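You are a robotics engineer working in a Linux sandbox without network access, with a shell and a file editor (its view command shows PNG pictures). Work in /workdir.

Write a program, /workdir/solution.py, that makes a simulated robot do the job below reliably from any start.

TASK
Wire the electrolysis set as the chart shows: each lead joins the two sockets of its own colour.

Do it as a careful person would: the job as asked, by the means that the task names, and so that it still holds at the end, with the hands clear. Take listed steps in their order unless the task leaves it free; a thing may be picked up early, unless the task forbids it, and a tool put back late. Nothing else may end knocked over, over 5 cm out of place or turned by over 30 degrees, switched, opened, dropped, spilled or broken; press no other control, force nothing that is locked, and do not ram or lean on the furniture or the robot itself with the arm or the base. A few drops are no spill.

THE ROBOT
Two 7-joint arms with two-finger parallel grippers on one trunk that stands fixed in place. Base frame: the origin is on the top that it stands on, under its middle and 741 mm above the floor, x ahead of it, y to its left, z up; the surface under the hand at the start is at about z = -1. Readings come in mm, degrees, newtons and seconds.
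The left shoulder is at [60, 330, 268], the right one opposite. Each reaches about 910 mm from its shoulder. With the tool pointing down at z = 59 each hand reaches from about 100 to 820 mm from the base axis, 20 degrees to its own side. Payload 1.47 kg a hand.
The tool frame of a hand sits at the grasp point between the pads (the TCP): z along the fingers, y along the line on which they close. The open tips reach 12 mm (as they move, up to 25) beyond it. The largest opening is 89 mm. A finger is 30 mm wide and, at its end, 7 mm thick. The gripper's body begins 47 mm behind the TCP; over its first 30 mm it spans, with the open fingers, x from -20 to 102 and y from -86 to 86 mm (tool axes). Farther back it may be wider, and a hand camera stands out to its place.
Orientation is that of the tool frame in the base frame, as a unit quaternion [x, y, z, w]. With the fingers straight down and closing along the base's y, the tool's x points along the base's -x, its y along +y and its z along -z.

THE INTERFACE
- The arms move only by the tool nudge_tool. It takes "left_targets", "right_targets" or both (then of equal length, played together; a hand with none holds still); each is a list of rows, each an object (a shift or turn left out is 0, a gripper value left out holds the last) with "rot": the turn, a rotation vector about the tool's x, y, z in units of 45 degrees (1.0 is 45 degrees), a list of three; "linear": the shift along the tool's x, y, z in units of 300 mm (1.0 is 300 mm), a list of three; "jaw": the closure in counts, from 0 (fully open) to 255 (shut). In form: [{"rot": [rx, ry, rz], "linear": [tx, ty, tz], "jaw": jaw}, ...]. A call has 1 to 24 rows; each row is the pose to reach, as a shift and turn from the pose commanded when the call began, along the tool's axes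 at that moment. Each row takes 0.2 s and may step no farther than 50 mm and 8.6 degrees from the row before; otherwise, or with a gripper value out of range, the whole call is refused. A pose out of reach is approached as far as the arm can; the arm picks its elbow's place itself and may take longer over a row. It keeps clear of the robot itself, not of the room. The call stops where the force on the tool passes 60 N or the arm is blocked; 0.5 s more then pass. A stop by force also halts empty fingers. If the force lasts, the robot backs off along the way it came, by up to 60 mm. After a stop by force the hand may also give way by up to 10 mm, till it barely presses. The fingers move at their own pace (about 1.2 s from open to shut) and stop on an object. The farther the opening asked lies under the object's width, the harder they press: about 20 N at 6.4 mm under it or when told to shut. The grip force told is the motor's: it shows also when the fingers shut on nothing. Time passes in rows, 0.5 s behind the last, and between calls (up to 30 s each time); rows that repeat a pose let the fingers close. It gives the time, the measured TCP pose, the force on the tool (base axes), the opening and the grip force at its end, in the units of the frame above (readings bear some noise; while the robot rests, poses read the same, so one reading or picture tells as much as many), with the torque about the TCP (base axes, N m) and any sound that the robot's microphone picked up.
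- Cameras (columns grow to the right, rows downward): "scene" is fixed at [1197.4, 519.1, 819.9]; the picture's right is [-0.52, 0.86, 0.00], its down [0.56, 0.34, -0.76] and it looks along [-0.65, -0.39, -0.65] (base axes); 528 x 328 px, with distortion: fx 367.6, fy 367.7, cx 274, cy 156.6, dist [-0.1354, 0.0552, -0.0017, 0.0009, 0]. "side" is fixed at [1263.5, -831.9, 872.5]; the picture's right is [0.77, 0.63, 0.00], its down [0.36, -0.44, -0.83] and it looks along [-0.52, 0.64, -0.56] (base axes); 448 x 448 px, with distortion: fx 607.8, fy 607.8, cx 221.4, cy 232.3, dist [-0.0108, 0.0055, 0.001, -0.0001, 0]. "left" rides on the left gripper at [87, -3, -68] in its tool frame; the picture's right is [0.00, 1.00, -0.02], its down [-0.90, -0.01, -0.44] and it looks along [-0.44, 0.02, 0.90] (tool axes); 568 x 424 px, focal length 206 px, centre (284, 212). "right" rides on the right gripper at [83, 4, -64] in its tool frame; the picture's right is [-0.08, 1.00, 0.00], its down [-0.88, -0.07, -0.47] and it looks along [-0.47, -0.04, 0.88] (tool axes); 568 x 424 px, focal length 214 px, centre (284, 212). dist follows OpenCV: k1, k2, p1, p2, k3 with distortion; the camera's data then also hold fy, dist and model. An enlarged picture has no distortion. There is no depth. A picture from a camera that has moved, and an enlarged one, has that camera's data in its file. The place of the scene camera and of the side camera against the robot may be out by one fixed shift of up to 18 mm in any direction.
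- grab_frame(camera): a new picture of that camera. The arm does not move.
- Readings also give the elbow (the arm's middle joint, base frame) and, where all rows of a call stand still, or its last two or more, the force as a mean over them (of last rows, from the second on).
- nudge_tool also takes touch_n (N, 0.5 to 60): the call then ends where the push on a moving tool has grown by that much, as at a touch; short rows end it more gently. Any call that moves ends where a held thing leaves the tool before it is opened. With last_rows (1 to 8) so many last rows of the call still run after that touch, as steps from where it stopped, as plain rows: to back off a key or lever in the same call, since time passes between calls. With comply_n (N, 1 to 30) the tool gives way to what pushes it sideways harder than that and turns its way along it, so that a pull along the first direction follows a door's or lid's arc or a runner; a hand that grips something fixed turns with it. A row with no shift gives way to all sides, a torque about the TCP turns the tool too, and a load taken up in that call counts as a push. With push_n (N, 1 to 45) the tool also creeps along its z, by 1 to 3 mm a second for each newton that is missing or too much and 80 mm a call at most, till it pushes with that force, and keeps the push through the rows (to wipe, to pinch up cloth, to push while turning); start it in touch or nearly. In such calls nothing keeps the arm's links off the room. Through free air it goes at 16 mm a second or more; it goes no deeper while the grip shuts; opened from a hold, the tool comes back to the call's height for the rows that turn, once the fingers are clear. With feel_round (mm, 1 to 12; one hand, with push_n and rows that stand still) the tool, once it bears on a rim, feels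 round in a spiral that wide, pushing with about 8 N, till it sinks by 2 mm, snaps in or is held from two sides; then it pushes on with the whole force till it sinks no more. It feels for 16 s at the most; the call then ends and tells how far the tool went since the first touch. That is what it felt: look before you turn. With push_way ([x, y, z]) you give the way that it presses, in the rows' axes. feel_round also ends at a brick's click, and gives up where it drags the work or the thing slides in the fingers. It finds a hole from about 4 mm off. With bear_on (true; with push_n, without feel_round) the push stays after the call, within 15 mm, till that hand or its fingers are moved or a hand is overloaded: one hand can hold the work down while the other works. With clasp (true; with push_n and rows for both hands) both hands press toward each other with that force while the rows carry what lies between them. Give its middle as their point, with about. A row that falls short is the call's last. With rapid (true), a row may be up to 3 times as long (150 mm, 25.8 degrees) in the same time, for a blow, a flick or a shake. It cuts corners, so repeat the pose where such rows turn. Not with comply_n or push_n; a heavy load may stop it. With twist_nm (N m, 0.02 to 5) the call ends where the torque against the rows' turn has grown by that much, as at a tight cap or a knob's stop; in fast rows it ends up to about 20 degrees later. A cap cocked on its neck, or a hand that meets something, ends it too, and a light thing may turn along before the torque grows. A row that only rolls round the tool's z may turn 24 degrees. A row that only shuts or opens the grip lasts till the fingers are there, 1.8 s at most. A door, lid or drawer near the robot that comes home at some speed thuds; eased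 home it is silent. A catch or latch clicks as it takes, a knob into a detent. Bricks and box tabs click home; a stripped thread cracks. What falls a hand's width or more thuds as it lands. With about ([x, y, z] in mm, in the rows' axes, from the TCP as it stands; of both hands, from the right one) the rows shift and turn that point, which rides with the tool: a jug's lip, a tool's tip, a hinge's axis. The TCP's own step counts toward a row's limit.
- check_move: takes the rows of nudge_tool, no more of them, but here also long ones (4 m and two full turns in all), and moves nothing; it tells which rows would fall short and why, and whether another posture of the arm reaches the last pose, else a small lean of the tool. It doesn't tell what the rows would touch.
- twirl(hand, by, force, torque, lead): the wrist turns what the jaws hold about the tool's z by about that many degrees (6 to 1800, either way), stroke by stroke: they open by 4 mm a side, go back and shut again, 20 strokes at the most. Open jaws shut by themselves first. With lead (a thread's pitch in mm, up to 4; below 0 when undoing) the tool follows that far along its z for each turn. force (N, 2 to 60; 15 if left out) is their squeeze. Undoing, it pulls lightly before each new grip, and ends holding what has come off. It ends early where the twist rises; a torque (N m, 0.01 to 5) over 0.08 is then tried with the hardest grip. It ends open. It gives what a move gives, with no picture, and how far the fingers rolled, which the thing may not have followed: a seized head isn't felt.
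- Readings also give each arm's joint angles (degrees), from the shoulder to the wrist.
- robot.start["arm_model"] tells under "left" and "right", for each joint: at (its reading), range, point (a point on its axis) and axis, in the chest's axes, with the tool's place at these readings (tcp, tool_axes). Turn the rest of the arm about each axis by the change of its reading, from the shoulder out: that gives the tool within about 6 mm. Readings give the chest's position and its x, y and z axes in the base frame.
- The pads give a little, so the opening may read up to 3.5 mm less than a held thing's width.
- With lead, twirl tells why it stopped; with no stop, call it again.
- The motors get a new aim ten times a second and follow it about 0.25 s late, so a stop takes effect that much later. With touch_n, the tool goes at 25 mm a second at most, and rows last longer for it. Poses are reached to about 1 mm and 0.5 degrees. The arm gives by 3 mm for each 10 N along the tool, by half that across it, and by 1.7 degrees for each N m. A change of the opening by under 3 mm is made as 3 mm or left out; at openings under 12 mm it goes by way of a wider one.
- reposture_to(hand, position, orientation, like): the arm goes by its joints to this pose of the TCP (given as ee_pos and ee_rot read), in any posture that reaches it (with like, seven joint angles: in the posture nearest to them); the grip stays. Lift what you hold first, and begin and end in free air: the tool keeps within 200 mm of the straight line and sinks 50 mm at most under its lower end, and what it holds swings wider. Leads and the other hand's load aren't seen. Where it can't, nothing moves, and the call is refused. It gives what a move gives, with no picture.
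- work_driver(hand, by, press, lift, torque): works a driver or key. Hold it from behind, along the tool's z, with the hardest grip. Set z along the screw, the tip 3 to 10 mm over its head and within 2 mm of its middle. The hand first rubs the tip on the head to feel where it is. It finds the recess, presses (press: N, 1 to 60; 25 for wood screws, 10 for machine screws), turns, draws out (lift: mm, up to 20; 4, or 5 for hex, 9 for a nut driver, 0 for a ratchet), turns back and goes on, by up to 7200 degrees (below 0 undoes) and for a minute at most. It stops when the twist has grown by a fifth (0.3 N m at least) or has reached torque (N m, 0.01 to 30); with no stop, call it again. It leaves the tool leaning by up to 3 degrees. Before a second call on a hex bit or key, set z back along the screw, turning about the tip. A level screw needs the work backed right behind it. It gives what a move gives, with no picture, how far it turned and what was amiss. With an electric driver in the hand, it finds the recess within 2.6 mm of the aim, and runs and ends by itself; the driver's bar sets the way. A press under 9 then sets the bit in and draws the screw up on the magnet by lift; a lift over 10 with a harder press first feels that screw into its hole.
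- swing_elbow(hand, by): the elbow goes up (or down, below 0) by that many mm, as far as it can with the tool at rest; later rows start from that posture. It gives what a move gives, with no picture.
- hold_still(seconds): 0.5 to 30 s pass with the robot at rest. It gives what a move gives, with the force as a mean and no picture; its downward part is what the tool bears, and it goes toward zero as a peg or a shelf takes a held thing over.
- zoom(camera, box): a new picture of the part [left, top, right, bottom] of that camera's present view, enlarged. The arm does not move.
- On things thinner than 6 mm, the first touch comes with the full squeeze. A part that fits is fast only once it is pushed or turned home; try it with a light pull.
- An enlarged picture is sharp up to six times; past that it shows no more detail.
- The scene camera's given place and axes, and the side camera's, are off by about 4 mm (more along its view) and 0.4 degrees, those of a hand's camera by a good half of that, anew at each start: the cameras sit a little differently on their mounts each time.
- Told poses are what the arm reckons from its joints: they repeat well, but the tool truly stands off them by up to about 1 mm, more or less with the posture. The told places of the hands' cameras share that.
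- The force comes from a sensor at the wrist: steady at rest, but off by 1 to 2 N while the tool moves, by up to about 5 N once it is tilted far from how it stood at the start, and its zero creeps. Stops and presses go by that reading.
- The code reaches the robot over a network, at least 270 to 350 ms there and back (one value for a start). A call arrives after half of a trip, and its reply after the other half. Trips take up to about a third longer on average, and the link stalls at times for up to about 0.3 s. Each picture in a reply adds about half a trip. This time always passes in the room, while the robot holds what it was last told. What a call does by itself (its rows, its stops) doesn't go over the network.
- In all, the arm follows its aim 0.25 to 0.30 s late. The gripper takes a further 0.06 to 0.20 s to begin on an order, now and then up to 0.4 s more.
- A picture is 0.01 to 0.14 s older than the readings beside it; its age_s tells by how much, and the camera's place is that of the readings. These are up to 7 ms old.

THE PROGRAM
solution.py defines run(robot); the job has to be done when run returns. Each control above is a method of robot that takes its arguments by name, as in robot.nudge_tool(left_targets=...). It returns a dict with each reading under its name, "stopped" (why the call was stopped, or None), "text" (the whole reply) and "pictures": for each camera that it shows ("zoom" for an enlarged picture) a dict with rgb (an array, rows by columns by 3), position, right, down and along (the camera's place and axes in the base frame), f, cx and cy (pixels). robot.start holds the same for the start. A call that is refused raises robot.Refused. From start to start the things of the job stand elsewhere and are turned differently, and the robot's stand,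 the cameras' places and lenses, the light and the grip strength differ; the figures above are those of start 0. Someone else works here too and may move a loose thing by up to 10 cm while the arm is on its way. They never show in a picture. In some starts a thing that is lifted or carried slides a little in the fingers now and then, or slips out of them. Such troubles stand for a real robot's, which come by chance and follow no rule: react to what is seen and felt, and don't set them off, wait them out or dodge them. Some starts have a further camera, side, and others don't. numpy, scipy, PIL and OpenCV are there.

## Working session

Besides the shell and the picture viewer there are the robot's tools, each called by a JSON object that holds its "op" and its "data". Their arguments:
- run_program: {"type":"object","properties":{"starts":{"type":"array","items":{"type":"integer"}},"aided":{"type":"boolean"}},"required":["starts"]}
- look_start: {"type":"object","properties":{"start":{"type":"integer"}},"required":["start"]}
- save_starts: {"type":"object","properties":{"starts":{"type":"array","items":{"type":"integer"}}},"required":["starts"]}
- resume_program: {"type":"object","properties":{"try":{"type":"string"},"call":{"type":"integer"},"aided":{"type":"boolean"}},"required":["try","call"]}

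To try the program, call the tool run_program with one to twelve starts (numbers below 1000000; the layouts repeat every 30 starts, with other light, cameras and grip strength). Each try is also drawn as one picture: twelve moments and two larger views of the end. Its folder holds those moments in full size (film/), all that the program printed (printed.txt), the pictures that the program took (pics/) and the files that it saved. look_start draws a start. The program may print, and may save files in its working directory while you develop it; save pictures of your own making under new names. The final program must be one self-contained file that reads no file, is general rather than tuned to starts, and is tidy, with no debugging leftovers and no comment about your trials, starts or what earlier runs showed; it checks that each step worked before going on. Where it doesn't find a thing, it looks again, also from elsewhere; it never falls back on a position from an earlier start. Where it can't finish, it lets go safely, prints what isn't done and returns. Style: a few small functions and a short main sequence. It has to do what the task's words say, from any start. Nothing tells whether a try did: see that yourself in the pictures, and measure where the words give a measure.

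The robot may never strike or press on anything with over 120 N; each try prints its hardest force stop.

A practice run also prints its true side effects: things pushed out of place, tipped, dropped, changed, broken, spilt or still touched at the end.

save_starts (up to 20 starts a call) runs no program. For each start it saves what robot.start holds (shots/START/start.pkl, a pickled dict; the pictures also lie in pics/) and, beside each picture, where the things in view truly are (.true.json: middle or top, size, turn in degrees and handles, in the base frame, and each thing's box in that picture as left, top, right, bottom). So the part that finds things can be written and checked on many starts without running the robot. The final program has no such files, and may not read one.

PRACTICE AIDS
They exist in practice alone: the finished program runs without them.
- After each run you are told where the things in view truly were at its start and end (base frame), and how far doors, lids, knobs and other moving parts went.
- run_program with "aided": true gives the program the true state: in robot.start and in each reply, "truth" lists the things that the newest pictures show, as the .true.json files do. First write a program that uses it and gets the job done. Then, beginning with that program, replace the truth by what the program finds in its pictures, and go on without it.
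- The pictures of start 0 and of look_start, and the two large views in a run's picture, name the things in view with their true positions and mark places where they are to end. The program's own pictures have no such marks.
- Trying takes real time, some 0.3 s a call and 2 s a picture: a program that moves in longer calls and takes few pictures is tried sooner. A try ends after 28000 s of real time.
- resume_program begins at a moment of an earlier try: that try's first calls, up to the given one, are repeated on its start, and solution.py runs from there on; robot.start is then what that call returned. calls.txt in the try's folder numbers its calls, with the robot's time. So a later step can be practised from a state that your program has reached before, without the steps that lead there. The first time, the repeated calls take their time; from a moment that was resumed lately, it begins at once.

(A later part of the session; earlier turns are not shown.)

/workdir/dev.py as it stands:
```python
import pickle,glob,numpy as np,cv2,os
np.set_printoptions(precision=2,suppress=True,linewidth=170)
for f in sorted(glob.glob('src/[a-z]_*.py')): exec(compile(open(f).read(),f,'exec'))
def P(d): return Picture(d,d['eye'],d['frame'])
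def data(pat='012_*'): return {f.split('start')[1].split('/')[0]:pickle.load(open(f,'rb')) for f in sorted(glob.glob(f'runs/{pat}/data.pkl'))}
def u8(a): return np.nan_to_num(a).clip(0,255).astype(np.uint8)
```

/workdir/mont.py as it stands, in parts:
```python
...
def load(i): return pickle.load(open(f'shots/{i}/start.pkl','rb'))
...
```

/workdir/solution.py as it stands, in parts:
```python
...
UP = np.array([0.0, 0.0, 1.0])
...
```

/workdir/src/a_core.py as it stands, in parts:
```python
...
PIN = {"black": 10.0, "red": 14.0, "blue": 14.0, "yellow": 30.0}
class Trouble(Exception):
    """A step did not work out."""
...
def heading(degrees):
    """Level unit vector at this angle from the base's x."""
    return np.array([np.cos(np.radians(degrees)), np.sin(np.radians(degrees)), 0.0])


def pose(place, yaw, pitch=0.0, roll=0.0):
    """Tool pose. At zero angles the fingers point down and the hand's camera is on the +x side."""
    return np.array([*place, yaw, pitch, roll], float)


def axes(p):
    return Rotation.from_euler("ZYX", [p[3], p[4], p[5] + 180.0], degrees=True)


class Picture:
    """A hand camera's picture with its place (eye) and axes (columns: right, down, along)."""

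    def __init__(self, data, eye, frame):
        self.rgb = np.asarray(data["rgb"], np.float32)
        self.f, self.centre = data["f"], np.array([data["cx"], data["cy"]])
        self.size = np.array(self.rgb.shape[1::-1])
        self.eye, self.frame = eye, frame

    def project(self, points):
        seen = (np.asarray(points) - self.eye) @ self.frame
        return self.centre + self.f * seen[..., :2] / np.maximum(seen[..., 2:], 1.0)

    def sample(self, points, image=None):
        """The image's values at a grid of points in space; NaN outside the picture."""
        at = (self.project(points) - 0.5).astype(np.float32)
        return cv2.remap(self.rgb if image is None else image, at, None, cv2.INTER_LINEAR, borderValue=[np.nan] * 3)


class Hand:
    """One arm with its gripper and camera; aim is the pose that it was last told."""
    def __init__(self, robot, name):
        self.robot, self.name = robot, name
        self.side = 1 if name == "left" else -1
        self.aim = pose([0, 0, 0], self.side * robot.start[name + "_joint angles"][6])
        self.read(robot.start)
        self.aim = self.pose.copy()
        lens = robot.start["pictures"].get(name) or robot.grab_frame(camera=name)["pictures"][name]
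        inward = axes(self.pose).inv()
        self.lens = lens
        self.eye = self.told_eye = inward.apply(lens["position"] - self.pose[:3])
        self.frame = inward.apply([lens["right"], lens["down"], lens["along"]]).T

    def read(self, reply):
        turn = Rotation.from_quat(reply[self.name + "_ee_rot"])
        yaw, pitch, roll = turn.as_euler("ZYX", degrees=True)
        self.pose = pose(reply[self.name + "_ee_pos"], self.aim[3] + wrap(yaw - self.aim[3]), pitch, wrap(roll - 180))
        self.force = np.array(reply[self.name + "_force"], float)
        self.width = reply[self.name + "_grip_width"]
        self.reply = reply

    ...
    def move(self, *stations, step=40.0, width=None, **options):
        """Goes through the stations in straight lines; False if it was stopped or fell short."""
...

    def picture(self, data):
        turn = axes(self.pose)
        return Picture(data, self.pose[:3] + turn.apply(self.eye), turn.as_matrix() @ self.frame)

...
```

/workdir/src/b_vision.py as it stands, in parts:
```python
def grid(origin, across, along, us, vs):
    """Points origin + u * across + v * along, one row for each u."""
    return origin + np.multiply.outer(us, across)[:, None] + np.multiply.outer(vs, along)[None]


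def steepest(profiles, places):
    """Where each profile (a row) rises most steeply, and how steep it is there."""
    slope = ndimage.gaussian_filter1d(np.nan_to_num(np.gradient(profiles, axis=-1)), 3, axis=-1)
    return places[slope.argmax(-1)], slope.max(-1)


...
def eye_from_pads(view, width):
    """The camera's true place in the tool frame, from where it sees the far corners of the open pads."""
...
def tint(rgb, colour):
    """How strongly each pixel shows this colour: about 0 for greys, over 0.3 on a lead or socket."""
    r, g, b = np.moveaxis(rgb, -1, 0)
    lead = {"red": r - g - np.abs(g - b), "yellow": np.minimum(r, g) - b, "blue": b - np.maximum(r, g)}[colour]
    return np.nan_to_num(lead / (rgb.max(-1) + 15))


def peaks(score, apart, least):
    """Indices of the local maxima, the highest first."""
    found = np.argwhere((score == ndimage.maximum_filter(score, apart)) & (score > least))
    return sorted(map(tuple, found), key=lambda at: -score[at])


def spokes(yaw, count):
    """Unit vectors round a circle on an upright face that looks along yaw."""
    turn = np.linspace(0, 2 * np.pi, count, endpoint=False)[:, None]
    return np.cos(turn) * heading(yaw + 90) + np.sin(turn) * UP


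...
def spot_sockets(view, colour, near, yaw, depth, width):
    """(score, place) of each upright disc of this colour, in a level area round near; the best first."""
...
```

```bash
cd /workdir && cat >> src/b_vision.py <<'E'


def fit_socket(views, places, yaw):
    """A socket's centre, the way that it faces and its radius, from its rim in two pictures."""
    radii, eyes, rays = np.arange(8.5, 15, 0.05), [], []
    for view, place in zip(views, places):
        ways = spokes(yaw, 72)
        light = view.sample(place + ways[:, None] * radii[:, None], view.rgb.min(-1))
        rays += list(place + ways * steepest(light, radii)[0][:, None] - view.eye)
        eyes += [view.eye] * len(ways)
    eyes, rays = np.array(eyes), np.array(rays)

    def misses(guess):
        normal = heading(guess[3])
        hits = eyes + rays * ((guess[:3] - eyes) @ normal / (rays @ normal))[:, None]
        return np.linalg.norm(hits - guess[:3], axis=1) - guess[4]

    fit = least_squares(misses, [*np.mean(places, 0), yaw, 11.5], loss="cauchy", f_scale=0.15)
    return fit.x[:3], fit.x[3], fit.x[4], np.median(np.abs(fit.fun))


def lead_map(rgb, colour, cell):
    """From 0 to 1: how much each cell of a map of the table looks like this lead."""
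    if colour != "black":
        return np.clip((tint(rgb, colour) - 0.08) / 0.17, 0, 1)
    light = np.nan_to_num(rgb.max(-1))
    ground = ndimage.grey_closing(ndimage.gaussian_filter(light, 1 / cell), int(36 / cell))
    return np.clip((np.log((ground + 10) / (light + 10)) - 0.3) / 0.3, 0, 1) * (rgb.min(-1) > 0.6 * light - 5)


def plug_pattern(direction, cell):
    """Weights that answer with 1 to the outline of a plug whose pin points in this direction."""
    ticks = np.arange(-round(38 / cell), round(38 / cell) + 1) * cell
    offsets = grid(0, heading(0), heading(90), ticks, ticks)
    ahead, aside = offsets @ heading(direction), np.abs(offsets @ heading(direction + 90))

    def box(back, front, inner, outer):
        depth = np.min([ahead - back, front - ahead, aside - inner, outer - aside], 0)
        inside = np.clip(depth / cell + 0.5, 0, 1)
        return inside / inside.sum()

    return (0.3 * box(-13, 13, -1, 3) + 0.55 * box(-13, 13, 3, 7) + 0.15 * box(-30, -13, -1, 2.3)
            - 0.4 * box(-13, 13, 7.5, 11) - 0.4 * box(13.5, 19, -1, 8) - 0.3 * box(-26, -14, 5, 9))


def spot_plugs(view, colour, middle, depth, width, cell):
    """(score, middle of the body, direction of the pin) of each plug in a level area; the best first."""
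    points = grid(middle, heading(0), heading(90), np.arange(-depth, depth, cell), np.arange(-width, width, cell))
    lead = lead_map(view.sample(points), colour, cell).astype(np.float32)
    directions = np.arange(-180, 180, 8 * cell)
    scores = np.array([cv2.filter2D(lead, -1, plug_pattern(d, cell)) for d in directions])
    best = scores.max(0)
    return [(best[at], points[at], directions[scores[:, at[0], at[1]].argmax()]) for at in peaks(best, int(19 / cell), 0.4)]
E
cat > t4.py <<'E'
from dev import *
import time
D=data();ims=[]
for k,d in D.items():
    for h in ('right','left'):
        p=P(d[h+'top'])
        t=p.sample(grid(0*UP,heading(0),heading(90),np.arange(540,700,5),np.arange(-400,400,5))).reshape(-1,3)
        c=np.nanmedian(t/t.mean(-1,keepdims=True),0); p.rgb/=c
        z=d[h+'touch'][2]-12.6+7; mid=np.array([560,p.eye[1],z])
        im=u8(p.sample(grid(mid,heading(0),heading(90),np.arange(-200,200),np.arange(-260,260))))[...,::-1].copy()
        t0=time.time();F=[(c,)+f for c in (('black','red') if h=='left' else ('blue','yellow')) for f in spot_plugs(p,c,mid,200,260,1.25)[:4]]
        for c,s,q,a in F:
            f=lambda q:(int(q[1]-mid[1]+260),int(q[0]-mid[0]+200))
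            cv2.line(im,f(q),f(q+35*heading(a)),(0,255,0));cv2.putText(im,'%.2f'%s,f(q+35*heading(a)),0,.5,(255,0,255))
        ims.append(im)
print(time.time()-t0)
cv2.imwrite('v/a.jpg',np.vstack([np.hstack(ims[k:k+4]) for k in range(0,16,4)]))
E
python3 t4.py
```

```text
0.5333144664764404
```

View /workdir/v/a.jpg

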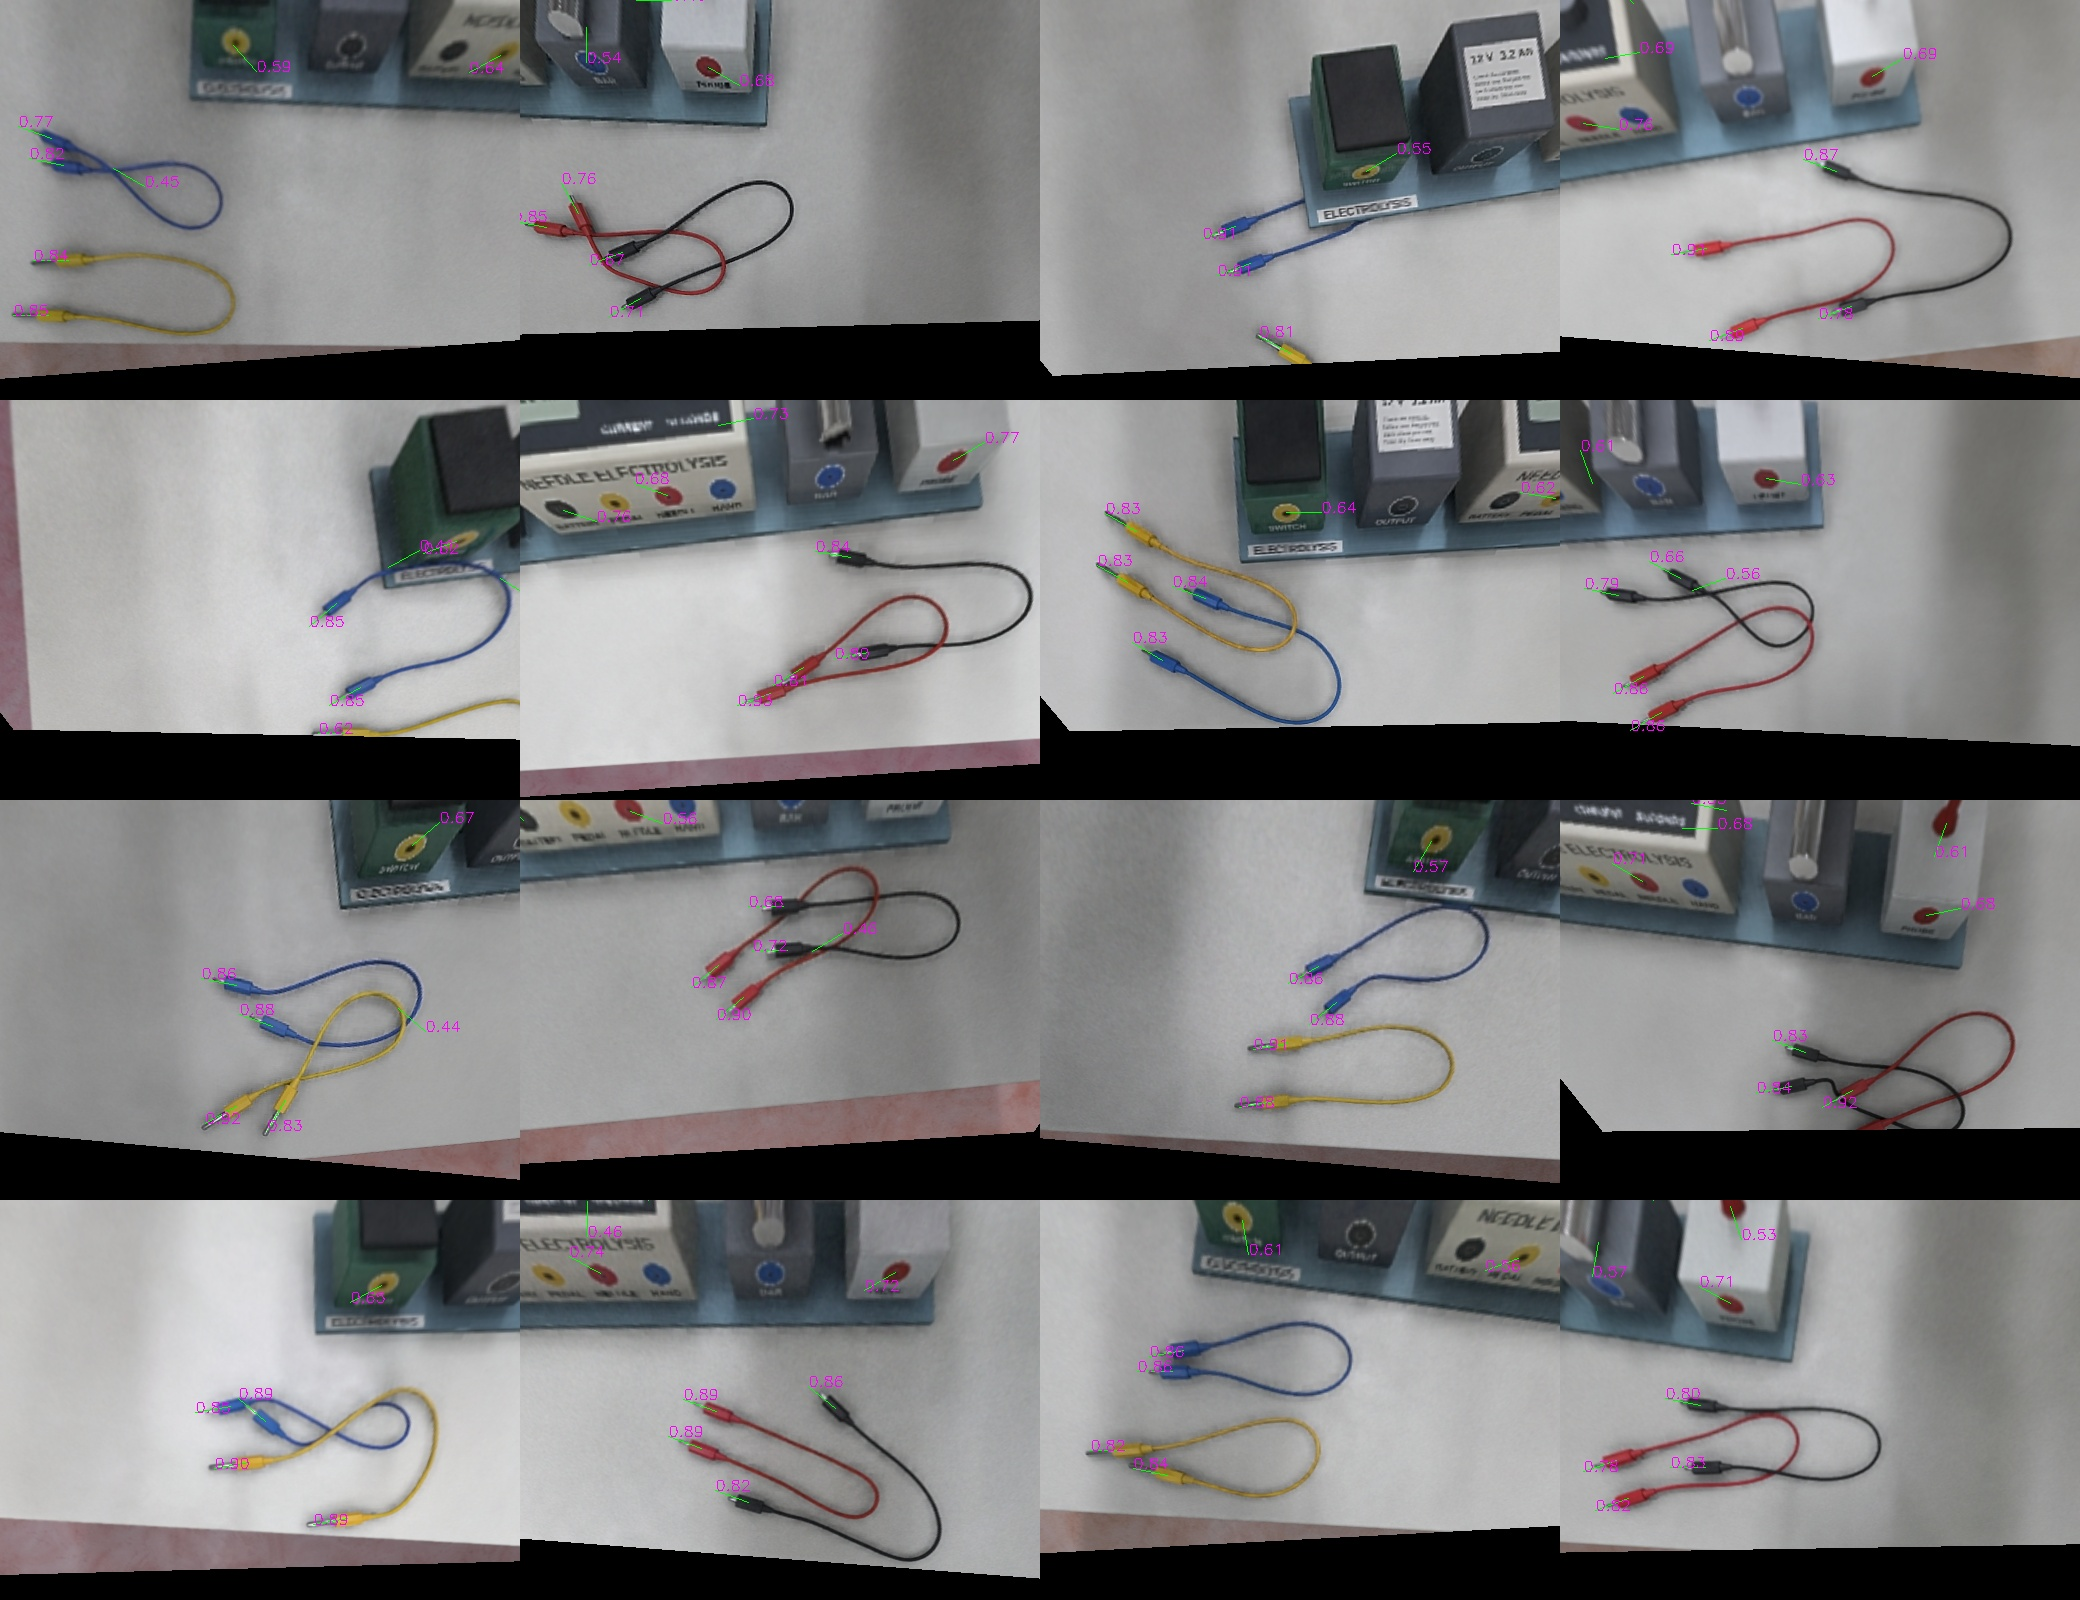

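```bash
cd /workdir && sed -n '/^def run/,$p' runs/009_start7/solution.py; head -c 3500 runs/009_start7/printed.txt; sed -n '/^def run/,$p' runs/008_start7/solution.py | head -30
```

```text
def run(robot):
    np.set_printoptions(precision=1, suppress=True)
    L, R = Arm(robot, 'left'), Arm(robot, 'right')
    R0, L0, l0, r0 = R.rot, L.rot, L.pos, R.pos
    def sh(t): print(t, R.pos, np.degrees((R.rot*R0.inv()).as_rotvec()), R.force, R.torque*10, R.width, '|', L.force, L.pos-l0, np.degrees((L.rot*L0.inv()).as_rotvec()), 'd %.1f'%((R.pos+R.rot.apply([0,0,21]))[0]-(L.pos+L.rot.apply([0,0,10]))[0]), R.cp-R.pos, L.cp-L.pos, [k for k in R.r if 'sound' in k])
    box=[190,230,380,372]
    R.go([474, -280, 58.5], down(-1)); sh('')
    for i in range(26):
        f = R.force[0]
        pr = R.cp + [-3, np.clip(R.force[1]*0.15,-1,1), np.clip((R.force[2]+0.3)*0.15,-1,1)]
        Rr = Rot.from_rotvec(0.7*(R0 * R.rot.inv()).as_rotvec()) * R.cr
        pl = L.cp + (l0 - L.pos) * 0.8
        Rl = Rot.from_rotvec(0.7*(L0 * L.rot.inv()).as_rotvec()) * L.cr
        r = both(R, pr, Rr, L, pl, Rl); sh(i)
        if i % 3 == 2 or R.force[0] > 44: r=robot.zoom(camera='right', box=box)
        print('      ', [(t['centre'], t['tilt']) for t in r.get('truth', []) if t['name'] in ('yellow plug', 'foot switch') and t['centre'][2] > 20])
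        if R.force[0] > 44: break
 [ 474.1 -280.1   57.9] [ 0.  -0.  -0.6] [ 0.7 -0.9  0.3] [-0.1  0.4  0.4] 13.7 | [0.  0.2 0.1] [0. 0. 0.] [0. 0. 0.] d 152.2 [-0.1  0.1  0.6] [0. 0. 0.] []
0 [ 471.1 -279.7   58.2] [ 0.5 -0.3  0.1] [ 0.9 -0.6  0.3] [0.  0.5 0.2] 13.7 | [0.1 0.2 0.1] [0.  0.  0.1] [0. 0. 0.] d 149.3 [-0.1 -0.4  0.4] [ 0.   0.  -0.1] []
       [([456.0, -280.0, 37.0], 90), ([384.0, -279.0, 36.0], 0)]
1 [ 469.5 -279.7   58.3] [-0.1 -0.3  0.1] [ 4.4 -0.2 -1.1] [ 0.3 -1.   0. ] 13.7 | [0.  0.1 0.2] [-0.1 -0.1  0. ] [0. 0. 0.] d 147.8 [-1.5 -0.5  0.4] [ 0.1  0.1 -0.1] []
       [([454.0, -280.0, 37.0], 90), ([384.0, -279.0, 36.0], 0)]
2 [ 468.3 -279.9   58.9] [-0.2 -0.3 -0.2] [ 7.6 -0.3 -2.2] [ 0.1 -2.1  0. ] 13.7 | [-1.   0.2  0.3] [-0.5 -0.1  0. ] [0. 0. 0.] d 147.0 [-3.3 -0.4 -0.3] [ 0.6  0.2 -0.1] []
       [([453.0, -280.0, 38.0], 90), ([383.0, -279.0, 36.0], 0)]
3 [ 464.4 -280.4   58.2] [ 0.3 -0.2 -0.2] [ 6.   0.2 -2.8] [-0.1 -2.  -0.1] 13.7 | [-1.8  0.5  0.4] [-0.4  0.   0.1] [-0.1  0.1 -0.1] d 143.0 [-2.4  0.1  0.1] [ 0.9  0.2 -0.2] []
       [([449.0, -280.0, 37.0], 90), ([383.0, -279.0, 36.0], 0)]
4 [ 462.5 -280.1   58.3] [ 0.1 -0.3 -0.1] [ 7.8 -0.9 -2.4] [-0.1 -2.3  0.3] 13.7 | [-2.8  0.5  0.7] [-0.5  0.   0.1] [-0.1  0.1 -0.1] d 141.2 [-3.5 -0.2 -0.4] [ 1.3  0.2 -0.3] []
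       [([447.0, -280.0, 37.0], 90), ([383.0, -279.0, 36.0], 0)]
5 [ 460.1 -280.2   57.8] [-0.2  0.1 -0. ] [ 9.5 -0.2 -3.5] [-0.1 -2.9  0. ] 13.7 | [-4.4  0.8  1. ] [-2.3 -0.1 -0.1] [-0.   0.1 -0.3] d 140.5 [-4.1 -0.2 -0.2] [ 3.5  0.3 -0.1] []
       [([445.0, -280.0, 37.0], 91), ([381.0, -279.0, 36.0], 0)]
6 [ 458.7 -280.    58.5] [-0.1 -0.3  0.1] [12.7  0.  -2.9] [-0.1 -3.5 -0.1] 13.7 | [-7.8  2.8  2.4] [-3.2 -0.4  0.1] [ 0.1  0.2 -0.2] d 140.1 [-5.7 -0.4 -1.4] [ 6.2  0.6 -0.3] []
       [([444.0, -280.0, 37.0], 90), ([381.0, -279.0, 36.0], 0)]
7 [ 457.7 -279.4   58.7] [-0.1 -0.3  0.2] [16.8 -0.4 -5.5] [-0.5 -5.3  0.2] 13.7 | [-11.5   3.9   3.5] [-3.5 -0.5  0. ] [ 0.3  0.1 -0.1] d 139.4 [-7.7 -1.  -2. ] [ 9.1  1.1 -0.2] []
       [([443.0, -280.0, 37.0], 90), ([380.0, -279.0, 36.0], 0)]
8 [ 455.2 -279.9   58.3] [-0.1 -0.3  0.2] [16.8 -0.6 -4.2] [-0.1 -4.8  0.2] 13.7 | [-14.2   4.2   3.9] [-3.8 -0.9 -0.1] [ 0.1  0.2 -0.2] d 137.2 [-8.2 -0.6 -2.4] [12.2  1.9 -0.1] []
       [([440.0, -280.0, 37.0], 90), ([380.0, -280.0, 36.0], 0)]
9 [ 452.1 -280.6   58. ] [ 0.3  0.1 -0.3] [17.  -0.6 -4. ] [-0.2 -4.8  0.3] 13.7 | [-17.    3.5   4.4] [-3.8 -0.9 -0.1] [ 0.1  0.2 -0.2] d 134.0 [-8.1  0.  -2.6] [15.2  2.6 -0.1] []
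       [([437.0, -280.0, 37.0], 90), ([380.0, -280.0, 36.0], 0)]
10 [ 450.  -280.5   58. ] [ 0.2 -0.1 -0.2] [17.5 -0.1 -1.1] [ 0.  -3.6  0. ] 13.7 | [-19.7   3.8   5.3] [-3.8 -0.9 -0.2] [-0.1  0.  -0.3] d 131.9 [-9.  -0.2 -3.2] [18.3  3.3  0.1] []
       [([435.0, -280.0, 37.0], 90), ([380.0, -280.0, 36.0], 0)]
   >> ['heard: snap']
11 [ 447.1 -280.    57.9] [-0.1  0.2  0.2] [17.8 -0.6 -2.1] [-0.1 -4.1  0.1] 13.7 | [-22.5   4.3   6.1] [-3.7 -1.  -0.1] [-0.1  0.2 -0.3] d 128.8 [-9.1 -0.7 -3.2] [21.2  4.1  0.2] []
       [([432.0, -280.0, 37.0], 90), ([380.0, -280.0, 36.0], 0)]
12 [ 446.9 -280.8   58.6] [-0.2 -0.5 -0.2] [25.2 -1.  -5.8] [-0.3 -5.3  0. ] 13.7 | [-25.4   4.    6.4] [-3.6 -1.  -0.1] [ 0.1  0.3 -0.5] d 128.8 [-11.9   0.   -4.2] [24.1  4.9  0.3] []
       [([432.0, -281.0, 37.0], 90), ([380.0, -280.0, 36.0], 0)]
13 [ 446.6 -280.6   59.1] [ 0.1 -0.9  0.1] [31.3 -1.1 -7.1] [-0.2 -5.9 -0.5] 13.7 | [-28.    4.5   7.1] [-3.8 -1.1 -0.2] [ 0.1  0.1 -0.4] d 128.9 [-14.6  -def run(robot):
    L, R = Arm(robot, 'left'), Arm(robot, 'right')
    def sh(t): print(t, R.r['time_s'], R.pos, R.force, R.torque, R.width, R.r['left_force'], R.r['left_ee_pos'], (R.r['stopped'] or '')[:30])
    box=[190,230,380,372]
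    R.go([560, -279.5, 59], down(-1)); sh('')
    L.go([430, 50, 250], down(-91), jaw=255); L.show()
    H = down(-91, -35)
    tip = np.array([320, -285, 38.]); tcp = tip - H.apply([0, 0, 25])
    L.go(tcp + [10, 50, 90], H); L.show()
    L.go(tcp + [-5, 0, 40], H); L.show()
    L.go(tcp+[-5,0,0], H, touch_n=5); L.show()
    L.go(tcp+[6,0,0], H, step=1, touch_n=2); L.show()
    r = robot.grab_frame(camera='left'); tr(r,'yellow plug','foot')
    R.go([490, -279.5, 59], down(-1)); sh('')
    r = robot.grab_frame(camera='left')
    r=robot.zoom(camera='right', box=box); tr(r,'yellow plug','foot')
    for x in range(482, 432, -3):
        R.go([x, -279.5, 59], down(-1), hold=2); sh(x)
        if R.force[0] > 40: break
    r=robot.zoom(camera='right', box=box); tr(r,'yellow plug','foot','board')
    r=robot.grab_frame(camera='side')
    R.go(R.cp+[R.force[0]*0.33,0,0], hold=2); sh('relax')
    R.go(R.cp, jaw=jaw(25), hold=1); sh('open')
    R.go(R.cp+[0,0,40]); sh('up')
    R.go(R.cp+[100,0,0]); sh('up')
    r=robot.grab_frame(camera='side'); tr(r,'yellow plug','foot','board')
    u,v=project(r['pictures']['side'],[440,-279,40])
    robot.zoom(camera='side', box=[u-37,v-37,u+37,v+37])
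```

```bash
cd /workdir && python3 - <<'E'
s=open('src/b_vision.py').read()
i=s.index('def spot_plugs')
s=s[:i]+'''def spot_plugs(lead, points, cell):
    """(score, middle of the body, direction of the pin) of each plug in a lead's map; the best first."""
    directions = np.arange(-180, 180, 8 * cell)
    scores = np.array([cv2.filter2D(lead.astype(np.float32), -1, plug_pattern(d, cell)) for d in directions])
    best, which = scores.max(0), scores.argmax(0)
    return [(best[at], points[at], directions[which[at]]) for at in peaks(best, int(19 / cell), 0.45)]


def patch(middle, depth, width, cell):
    """A level grid of points round a middle."""
    return grid(middle, heading(0), heading(90), np.arange(-depth, depth, cell), np.arange(-width, width, cell))
'''
open('src/b_vision.py','w').write(s)
s=open('src/a_core.py').read()
s=s.replace("def __init__(self, data, eye, frame):\n        self.rgb = np.asarray(data[\"rgb\"], np.float32)","def __init__(self, data, eye, frame, cast=1.0):\n        self.rgb = (np.asarray(data[\"rgb\"]) / cast).astype(np.float32)")
s=s[:s.index('    def picture(self')]+'''    def look(self, at, times):
        """An enlarged picture of the part of the view round a point."""
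        turn = axes(self.pose)
        view = Picture(self.lens, self.pose[:3] + turn.apply(self.eye), turn.as_matrix() @ self.frame)
        half = view.size / times / 2
        middle = np.clip(view.project(at), half, view.size - half)
        box = [int(round(v)) for v in (*(middle - half), *(middle + half))]
        data = self.robot.zoom(camera=self.name, box=box)["pictures"]["zoom"]
        return Picture(data, view.eye, np.array([data["right"], data["down"], data["along"]]).T, self.cast)

    def reaches(self, place):
        return np.linalg.norm(place[..., :2] - [60, 330 * self.side], axis=-1) < REACH
'''
s=s.replace("Picture(data, view.eye, np","Picture(data, data[\"position\"] + turn.apply(self.eye - self.told_eye), np")
s=s.replace("self.lens = lens\n","self.lens, self.cast = lens, np.ones(3)\n").replace("PIN =","REACH = 700.0\nPIN =")
open('src/a_core.py','w').write(s)
E
cat > src/c_bench.py <<'E'


class Socket:
    def __init__(self, colour, place, yaw):
        self.colour, self.place, self.yaw = colour, place, yaw
        self.radius, self.wired = 12.0, False

    def at(self, out=0.0, left=0.0, up=0.0):
        return self.place + out * heading(self.yaw) + left * heading(self.yaw + 90) + up * UP


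class Bench:
    """The two hands and what they know of the table."""

    def __init__(self, robot):
        self.robot = robot
        self.hands = [Hand(robot, "left"), Hand(robot, "right")]
        self.table, self.sockets = -5.0, []

    def other(self, hand):
        return self.hands[hand is self.hands[0]]

    def home(self, hand, shift=(0, 0)):
        goal = pose([535 + shift[0], 260 * hand.side - 30 + shift[1], 310], 0, -8)
        if np.abs(goal - hand.aim).max() > 1:
            above = hand.aim.copy()
            above[2] = max(above[2], self.table + 190)
            hand.move(above, goal)

    def survey(self, shift=(0, 0)):
        """Maps the table from above with both hands' cameras."""
        self.points = patch(np.array([590, -20, self.table + 7]), 230, 620, CELL)
        for hand in self.hands:
            self.home(hand, shift)
        maps = []
        for hand in self.hands:
            seen = hand.look(np.array([700, hand.pose[1], 0]), 1.3).sample(self.points)
            cast = np.nanmedian(seen / (seen.mean(-1, keepdims=True) + 0.1), (0, 1))
            hand.cast = hand.cast * cast
            maps.append(seen / cast / np.nanmedian(seen) * 160)
        left = np.isnan(maps[1]) | (np.isfinite(maps[0]) & (self.points[..., 1:2] > shift[1] - 30))
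        self.map = np.nan_to_num(np.where(left, *maps))
        bare = (self.map.min(-1) > 85) & (self.map.min(-1) > 0.85 * self.map.max(-1))
        self.room = ndimage.distance_transform_edt(np.pad(ndimage.median_filter(bare, 3), 1))[1:-1, 1:-1] * CELL

    def free_spot(self, hands, near, room):
        """A bare place on the table that these hands reach."""
        merit = np.minimum(self.room, room) - 0.1 * np.linalg.norm((self.points - near)[..., :2], axis=-1)
        merit -= sum(1000 * ~hand.reaches(self.points + [25, 0, 0]) for hand in hands)
        return self.points.reshape(-1, 3)[merit.argmax()] * [1, 1, 0] + self.table * UP

    def calibrate(self, hand):
        """Finds the camera's true place from the pads, and the table's height by touch."""
        spot, yaw = self.free_spot([hand], np.array([600, 0, 0]), 100), 90 * hand.side
        hand.move(pose(spot + 190 * UP, yaw), pose(spot + 35 * UP, yaw), width=89)
        view, inward = hand.look(hand.pose[:3] - 12 * UP, 2), axes(hand.pose).inv()
        view.eye, view.frame = inward.apply(view.eye - hand.pose[:3]), inward.as_matrix() @ view.frame
        hand.eye = hand.eye + eye_from_pads(view, hand.width) - view.eye
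        hand.move(pose(spot - 10 * UP, yaw), step=3, touch_n=3)
        self.table = hand.pose[2] - 12.6
        self.home(hand)

    def find_sockets(self):
        """The two sockets of each colour. They lie in one row."""
        seen = {colour: [] for colour in PIN}
        for hand in self.hands:
            for y in (270, 90):
                hand.move(pose([590, y * hand.side, self.table + 200], 0, 12))
                near = np.array([465, y * hand.side, self.table + 45])
                view = hand.look(near, 2)
                for colour in PIN:
                    seen[colour] += spot_sockets(view, colour, near, 0, 130, 190)
            self.home(hand)
        row = np.array(best_two(seen["yellow"]) + best_two(seen["blue"]))
        line = np.polyfit(row[:, 1], row[:, 0], 1)
        for colour in PIN:
            rated = [(score - 0.005 * abs(p[0] - np.polyval(line, p[1])), p) for score, p in seen[colour]]
            self.sockets += [Socket(colour, p, -np.degrees(np.arctan(line[0]))) for p in best_two(rated)]
        self.sockets.sort(key=lambda socket: socket.place[1])

    def measure(self, hand, socket):
        """Measures a socket closely from two sides."""
        views, places = [], []
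        stations = [pose(socket.at(90, 40 * hand.side, 130), socket.yaw)]
        for left in (40 * hand.side, -40 * hand.side):
            hand.move(*stations, pose(socket.at(70, left, 55), socket.yaw), width=89)
            stations = []
            views.append(hand.look(socket.place, 4))
            found = spot_sockets(views[-1], socket.colour, socket.place, socket.yaw, 30, 30)
            if not found:
                raise Trouble(f"a {socket.colour} socket is not where it was")
            places.append(found[0][1])
        socket.place, socket.yaw, socket.radius, socket.miss = fit_socket(views, places, socket.yaw)


def best_two(rated):
    chosen = []
    for score, place in sorted(rated, key=lambda item: -item[0]):
        if score > 0.1 and all(np.linalg.norm(place - other) > 50 for other in chosen):
            chosen.append(place)
    if len(chosen) < 2:
        raise Trouble("not all sockets were found")
    return chosen[:2]
CELL = 1.25
E
cat > src/debug.py <<'E'

import pickle, builtins
np.set_printoptions(precision=1, suppress=True, linewidth=200)
DB = dict(views=[], truth=[], t=0)
def log(*a):
    with open('log.txt', 'a') as f: builtins.print('%5.0f' % DB['t'], *[round(float(v), 2) if isinstance(v, (float, np.floating)) else v for v in a], file=f)
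_look, _arrive = Hand.look, Hand.arrive
def look(self, at, times):
    import sys
    v = _look(self, at, times); tag = sys._getframe(1).f_code.co_name
    d = dict(tag=tag, hand=self.name, f=v.f, cx=v.centre[0], cy=v.centre[1], eye=v.eye.copy(), frame=v.frame.copy(), at=np.array(at), pose=self.pose.copy(), width=self.width, cast=self.cast, t=DB['t'],
             poses={h.name: h.pose.copy() for h in DB['hands']}, truth=DB['truth'], png=cv2.imencode('.png', (v.rgb * self.cast).round().astype(np.uint8))[1])
    with open('views.pkl', 'ab') as f: pickle.dump(d, f)
    DB['n'] = DB.get('n', -1) + 1
    log('view', DB['n'], tag, self.name)
    return v
def arrive(self, reply, aim):
    ok = _arrive(self, reply, aim); DB['t'] = reply['time_s']; DB['truth'] = reply.get('truth', DB['truth'])
    extra = reply['text'].split('chest axes')[1].split('\n')[1:]
    if not ok or extra: log('   >>', self.name, self.pose, 'aim', aim, (reply['stopped'] or '')[:60], [e[:150] for e in extra if not reply['stopped'] or reply['stopped'] not in e])
    return ok
_init = Hand.__init__
def init(self, *a):
    _init(self, *a); DB.setdefault('hands', []).append(self)
Hand.look, Hand.arrive, Hand.__init__ = look, arrive, init
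E
cat >> dev.py <<'E'
def views(folder):
    out=[]
    with open(glob.glob(f'runs/{folder}/views.pkl')[0],'rb') as f:
        while True:
            try: d=pickle.load(f)
            except EOFError: return out
            d['rgb']=cv2.imdecode(d.pop('png'),1); out.append(d)
def V(d): return Picture(d,d['eye'],d['frame'],d['cast'])
E
cat > src/exp1.py <<'E'

def run(robot):
    b = Bench(robot)
    for h in b.hands: h.move(pose([480, 300 * h.side, 300], h.aim[3]))
    b.survey()
    for h in b.hands: b.calibrate(h); log(h.eye - h.told_eye, b.table)
    b.find_sockets()
    for s in b.sockets:
        h = b.hands[int(s.place[1] < b.sockets[4].place[1])]; b.home(b.other(h))
        p, y = s.place, s.yaw
        b.measure(h, s); log(s.colour, s.place, s.place - p, s.yaw - y, s.radius, s.miss)
    s = b.sockets[4]
    for h in b.hands:
        b.home(b.other(h))
        for yaw, pitch, d, z in ((-45, 0, 85, 75), (45, 0, 85, 75), (45, 0, 20, 110), (0, -20, 60, 110), (-45, 0, 20, 110), (0, 25, 60, 100), (0, 25, 50, 40)):
            h.move(pose(s.place + d * heading(s.yaw + yaw) + 25 * heading(s.yaw) + z * UP, s.yaw + yaw, pitch)); h.look(s.place, 4)
        for yaw in (-80, 80):
            h.move(pose(s.at(130, -60 * np.sign(yaw), 110), s.yaw + yaw)); h.look(s.place, 4)
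    pickle.dump([vars(s) for s in b.sockets], open('sockets.pkl', 'wb'))
E
cat src/[a-z]_*.py src/debug.py src/exp1.py > solution.py
```

```text
(no output)
```

{"op": "run_program", "data": {"starts": [0,3,8], "aided": true}}

```text
start 0: the program ran to its end; ended at 174 s after 96 calls; force stops 0; side effects: none; picture: runs/013_start0/film.png
truly, at the start (base frame, mm): red lead middle [619.0, 371.0, 4.0]; red plug middle [682.0, 286.0, 6.0], turned -153.0 degrees; red plug middle [645.0, 269.0, 6.0], turned 22.0 degrees; yellow lead middle [618.0, -232.0, 2.0]; yellow plug middle [657.0, -344.0, 6.0], turned -43.0 degrees; yellow plug middle [571.0, -344.0, 6.0], turned -141.0 degrees; blue lead middle [486.0, -237.0, 3.0]; blue plug middle [536.0, -317.0, 6.0], turned -173.0 degrees; blue plug middle [444.0, -362.0, 6.0], turned -15.0 degrees; black lead middle [579.0, 361.0, 2.0]; black plug middle [594.0, 258.0, 6.0], turned -52.0 degrees; black plug middle [554.0, 260.0, 6.0], turned -54.0 degrees; hand electrode middle [423.0, 239.0, 46.0], turned 84.0 degrees; battery block middle [390.0, -88.0, 40.0], turned 84.0 degrees; needle dock middle [434.0, 346.0, 68.0], turned 84.0 degrees; foot switch middle [380.0, -194.0, 40.0], turned 84.0 degrees
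truly, at the end (base frame, mm): red lead middle [619.0, 371.0, 4.0]; red plug middle [682.0, 286.0, 6.0], turned -153.0 degrees; red plug middle [645.0, 269.0, 6.0], turned 22.0 degrees; yellow lead middle [618.0, -232.0, 2.0]; yellow plug middle [657.0, -344.0, 6.0], turned -43.0 degrees; yellow plug middle [571.0, -344.0, 6.0], turned -141.0 degrees; blue lead middle [486.0, -237.0, 3.0]; blue plug middle [536.0, -317.0, 6.0], turned -173.0 degrees; blue plug middle [444.0, -362.0, 6.0], turned -15.0 degrees; black lead middle [579.0, 361.0, 2.0]; black plug middle [594.0, 258.0, 6.0], turned -52.0 degrees; black plug middle [554.0, 260.0, 6.0], turned -54.0 degrees; electrolysis unit middle [407.0, 76.0, 51.0], turned 84.0 degrees; electrolysis board middle [413.0, 75.0, 3.0], turned 84.0 degrees; battery block middle [390.0, -88.0, 40.0], turned 84.0 degrees; hand electrode middle [423.0, 239.0, 46.0], turned 84.0 degrees

start 3: the program ran to its end; ended at 173 s after 96 calls; force stops 0; side effects: none; picture: runs/013_start3/film.png
truly, at the start (base frame, mm): red lead middle [656.0, 296.0, 0.0]; red plug middle [662.0, 192.0, 2.0], turned 13.0 degrees; red plug middle [688.0, 205.0, 2.0], turned 16.0 degrees; yellow lead middle [692.0, -270.0, -2.0]; yellow plug middle [694.0, -398.0, 2.0], turned -42.0 degrees; yellow plug middle [638.0, -359.0, 2.0], turned -33.0 degrees; blue lead middle [557.0, -253.0, -1.0]; blue plug middle [526.0, -354.0, 2.0], turned 154.0 degrees; blue plug middle [490.0, -335.0, 2.0], turned -29.0 degrees; black lead middle [574.0, 232.0, -2.0]; black plug middle [624.0, 136.0, 2.0], turned -104.0 degrees; black plug middle [553.0, 125.0, 2.0], turned -45.0 degrees; wiring chart middle [219.0, -91.0,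 121.0], turned 85.0 degrees; battery block middle [416.0, -129.0, 35.0], turned 92.0 degrees; foot switch middle [419.0, -234.0, 36.0], turned 92.0 degrees; hand electrode middle [407.0, 195.0, 41.0], turned 92.0 degrees
truly, at the end (base frame, mm): red lead middle [656.0, 296.0, 0.0]; red plug middle [662.0, 192.0, 2.0], turned 13.0 degrees; red plug middle [688.0, 205.0, 2.0], turned 16.0 degrees; yellow lead middle [692.0, -270.0, -2.0]; yellow plug middle [694.0, -398.0, 2.0], turned -42.0 degrees; yellow plug middle [638.0, -359.0, 2.0], turned -33.0 degrees; blue lead middle [557.0, -253.0, -1.0]; blue plug middle [526.0, -354.0, 2.0], turned 154.0 degrees; blue plug middle [490.0, -335.0, 2.0], turned -29.0 degrees; black lead middle [574.0, 232.0, -2.0]; black plug middle [624.0, 136.0, 2.0], turned -104.0 degrees; black plug middle [553.0, 125.0, 2.0], turned -45.0 degrees; electrolysis unit middle [411.0, 33.0, 46.0], turned 92.0 degrees; electrolysis board middle [417.0, 33.0, -1.0], turned 92.0 degrees; battery block middle [416.0, -129.0, 35.0], turned 92.0 degrees; hand electrode middle [407.0, 195.0, 41.0], turned 92.0 degrees

start 8: the program ran to its end; ended at 172 s after 96 calls; force stops 0; side effects: none; picture: runs/013_start8/film.png
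truly, at the start (base frame, mm): red lead middle [715.0, 179.0, -6.0]; red plug middle [673.0, 83.0, -2.0], turned 152.0 degrees; red plug middle [640.0, 106.0, -2.0], turned -36.0 degrees; yellow lead middle [650.0, -305.0, -5.0]; yellow plug middle [673.0, -433.0, -2.0], turned -73.0 degrees; yellow plug middle [595.0, -397.0, -2.0], turned -20.0 degrees; blue lead middle [486.0, -334.0, -5.0]; blue plug middle [549.0, -420.0, -2.0], turned -155.0 degrees; blue plug middle [512.0, -438.0, -2.0], turned -147.0 degrees; black lead middle [665.0, 256.0, -5.0]; black plug middle [624.0, 167.0, -2.0], turned 159.0 degrees; black plug middle [596.0, 176.0, -2.0], turned -137.0 degrees; battery block middle [419.0, -167.0, 34.0], turned 82.0 degrees; foot switch middle [405.0, -269.0, 35.0], turned 83.0 degrees; electrolysis unit middle [440.0, -11.0, 44.0], turned 83.0 degrees; electrolysis board middle [446.0, -12.0, -3.0], turned 83.0 degrees
truly, at the end (base frame, mm): red lead middle [715.0, 179.0, -6.0]; red plug middle [673.0, 83.0, -2.0], turned 152.0 degrees; red plug middle [640.0, 106.0, -2.0], turned -36.0 degrees; yellow lead middle [650.0, -305.0, -5.0]; yellow plug middle [673.0, -433.0, -2.0], turned -73.0 degrees; yellow plug middle [595.0, -397.0, -2.0], turned -20.0 degrees; blue lead middle [486.0, -334.0, -5.0]; blue plug middle [549.0, -420.0, -2.0], turned -155.0 degrees; blue plug middle [512.0, -438.0, -2.0], turned -147.0 degrees; black lead middle [665.0, 256.0, -5.0]; black plug middle [624.0, 167.0, -2.0], turned 159.0 degrees; black plug middle [596.0, 176.0, -2.0], turned -137.0 degrees; electrolysis unit middle [440.0, -11.0, 44.0], turned 83.0 degrees; electrolysis board middle [446.0, -12.0, -3.0], turned 83.0 degrees; battery block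 middle [419.0, -167.0, 34.0], turned 82.0 degrees; hand electrode middle [459.0, 145.0, 38.0], turned 83.0 degrees
```

```bash
cd /workdir; grep -hv view runs/013_*/log.txt | cut -c1-220; cat > t5.py <<'E'
from dev import *
for k in (0,3,8):
    W=views(f'013_start{k}'); s=pickle.load(open(f'runs/013_start{k}/sockets.pkl','rb'))[4]
    for h in ('left','right'):
        obs=[]
        for d in W:
            if d['tag']=='run' and d['hand']==h:
                v=V(d); f=spot_sockets(v,s['colour'],s['place'],s['yaw'],8,8)
                if not f: continue
                radii=np.arange(8.5,15,.05);ways=spokes(s['yaw'],72);pl=f[0][1]
                r=steepest(v.sample(pl+ways[:,None]*radii[:,None],v.rgb.min(-1)),radii)[0]
                fit=least_squares(lambda g:np.linalg.norm(ways*r[:,None]-g[0]*ways[0]-g[1]*UP,axis=1)-g[2],[0,0,11],loss='cauchy',f_scale=.15)
                w=pl+fit.x[0]*ways[0]+fit.x[1]*UP-v.eye
                obs.append((v.eye,w/np.linalg.norm(w),axes(d['pose'])))
        def res(g): return np.concatenate([np.cross(g[:3]-e-R.apply(g[3:6]),w) for e,w,R in obs])
        fit=least_squares(res,[*s['place'],0,0,0])
        print(k,h,len(obs),fit.x[:3]-s['place'],'eye',fit.x[3:],'rms %.2f'%fit.fun.std())
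E
python3 t5.py
```

```text
   27    >> left [600.8  -0.7  11.3  90.1  -0.1   0.1] aim [600.   0. -15.  90.   0.   0.] stopped in row 9 (left hand): the force on the tool changed  []
   32 [-1.   1.1  3.2] -1.3
   40    >> right [599.8  -0.7  11.  -89.8  -0.2  -0.1] aim [600.    0.  -11.3 -90.    0.    0. ] stopped in row 10 (right hand): the force on the tool change []
   44 [-3.5  3.1  0.8] -1.6
   67 yellow [ 426.4 -198.2   40.7] [-2.6  0.8 -2.7] -0.42 11.08 0.09
   72 black [437.6 -92.   41.2] [-3.4  3.  -2.2] -0.55 11.03 0.11
   76 black [446.8   2.3  40.4] [-3.2  1.3 -3. ] -0.23 11.11 0.12
   81 yellow [451.4  48.3  40.4] [-4.6 -0.7 -3. ] -0.42 11.1 0.07
   89 red [456.1  94.2  40.3] [-3.9 -0.8 -3.1] 0.24 11.15 0.1
   94 blue [460.  140.2  39.7] [-4.   0.2 -3.7] 0.48 11.19 0.1
   99 blue [469.8 234.6  39.7] [-3.2  1.6 -3.7] 0.42 11.16 0.12
  105 red [480.4 340.6  40.1] [-3.6  0.6 -3.3] 0.38 11.15 0.11
  146    >> right [542.2 105.3 115.5   8.9   0.1  -0.1] aim [546.7 145.7 115.3  39.4   0.    0. ]  []
   27    >> left [600.6   0.1   7.7  90.    0.    0.2] aim [600.   0. -15.  90.   0.   0.] stopped in row 10 (left hand): the force on the tool changed []
   32 [-0.1  3.9  0.6] -4.9
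   40    >> right [600.4   0.6   7.4 -90.2  -0.   -0.2] aim [600.    0.  -14.9 -90.    0.    0. ] stopped in row 11 (right hand): the force on the tool change []
   45 [-2.2  1.9 -0.9] -5.2
   69 yellow [ 465.  -233.4   35.6] [-4.  -2.4 -4.2] 0.06 10.95 0.12
   73 black [ 461.9 -128.1   35.4] [-4.1 -1.1 -4.4] 0.01 10.95 0.12
   78 black [459.4 -34.7  35.7] [-3.6  1.3 -4.1] 0.2 10.98 0.04
   82 yellow [457.7  10.9  35.4] [-4.3 -0.1 -4.4] 0.09 11.0 0.04
   90 red [456.5  55.4  36.3] [-4.5 -0.6 -3.5] 0.17 11.02 0.04
   96 blue [455.8 101.   36.6] [-3.2  0.  -3.2] 0.21 10.98 0.1
  101 blue [452.3 194.7  35.8] [-3.7  1.7 -4. ] 0.14 11.02 0.08
  106 red [450.1 300.   36.7] [-2.9  1.  -3.1] 0.05 10.96 0.03
  149    >> right [539.  104.3 110.6  36.8   0.1  -0.1] aim [539.6 118.4 111.3  46.9   0.    0. ]  []
   26    >> left [607.6  -8.6   3.9  90.   -0.2   0. ] aim [607.5  -8.8 -15.   90.    0.    0. ] stopped in row 11 (left hand): the force on the tool changed []
   30 [-0.7  2.3  2. ] -8.7
   38    >> right [607.3  -9.4   3.7 -89.8   0.    0. ] aim [607.5  -8.8 -18.7 -90.    0.    0. ] stopped in row 10 (right hand): the force on the tool change []
   42 [ 3.5 -1.5 -4.7] -8.9
   66 yellow [ 449.8 -273.5   35.9] [-0.2 -0.5 -0.2] 0.24 10.91 0.03
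   70 black [ 463.9 -172.4   35.6] [ 0.9 -0.4 -0.5] 0.23 10.87 0.04
   74 black [475.8 -83.1  34.8] [-1.2 -0.1 -1.3] 0.55 10.94 0.04
   79 yellow [481.7 -38.4  34.9] [-0.3  0.6 -1.2] 0.73 10.9 0.08
   88 red [487.1   4.9  34.8] [-0.9 -1.1 -1.3] 0.4 10.86 0.12
   92 blue [492.3  49.9  34.6] [-0.7 -1.1 -1.5] 0.55 10.92 0.06
   98 blue [504.3 138.6  35. ] [-0.7  0.6 -1.1] 0.54 10.8 0.06
  104 red [515.7 240.2  33.8] [-2.3  2.2 -2.3] 0.63 10.87 0.02
0 left 9 [ 0.02 -0.36  1.18] eye [ 0.08  0.5  -1.32] rms 0.14
0 right 9 [ 1.02 -0.21  0.63] eye [ 1.25  0.29 -0.6 ] rms 0.16
3 left 9 [0.68 1.53 0.81] eye [ 0.44 -1.55 -0.6 ] rms 0.10
3 right 9 [0.37 1.11 0.76] eye [ 0.75  0.08 -1.79] rms 0.12
8 left 9 [1.17 0.81 0.02] eye [ 1.6  -1.06 -0.33] rms 0.11
8 right 9 [1.08 0.24 0.18] eye [ 0.98  1.18 -0.15] rms 0.10
```

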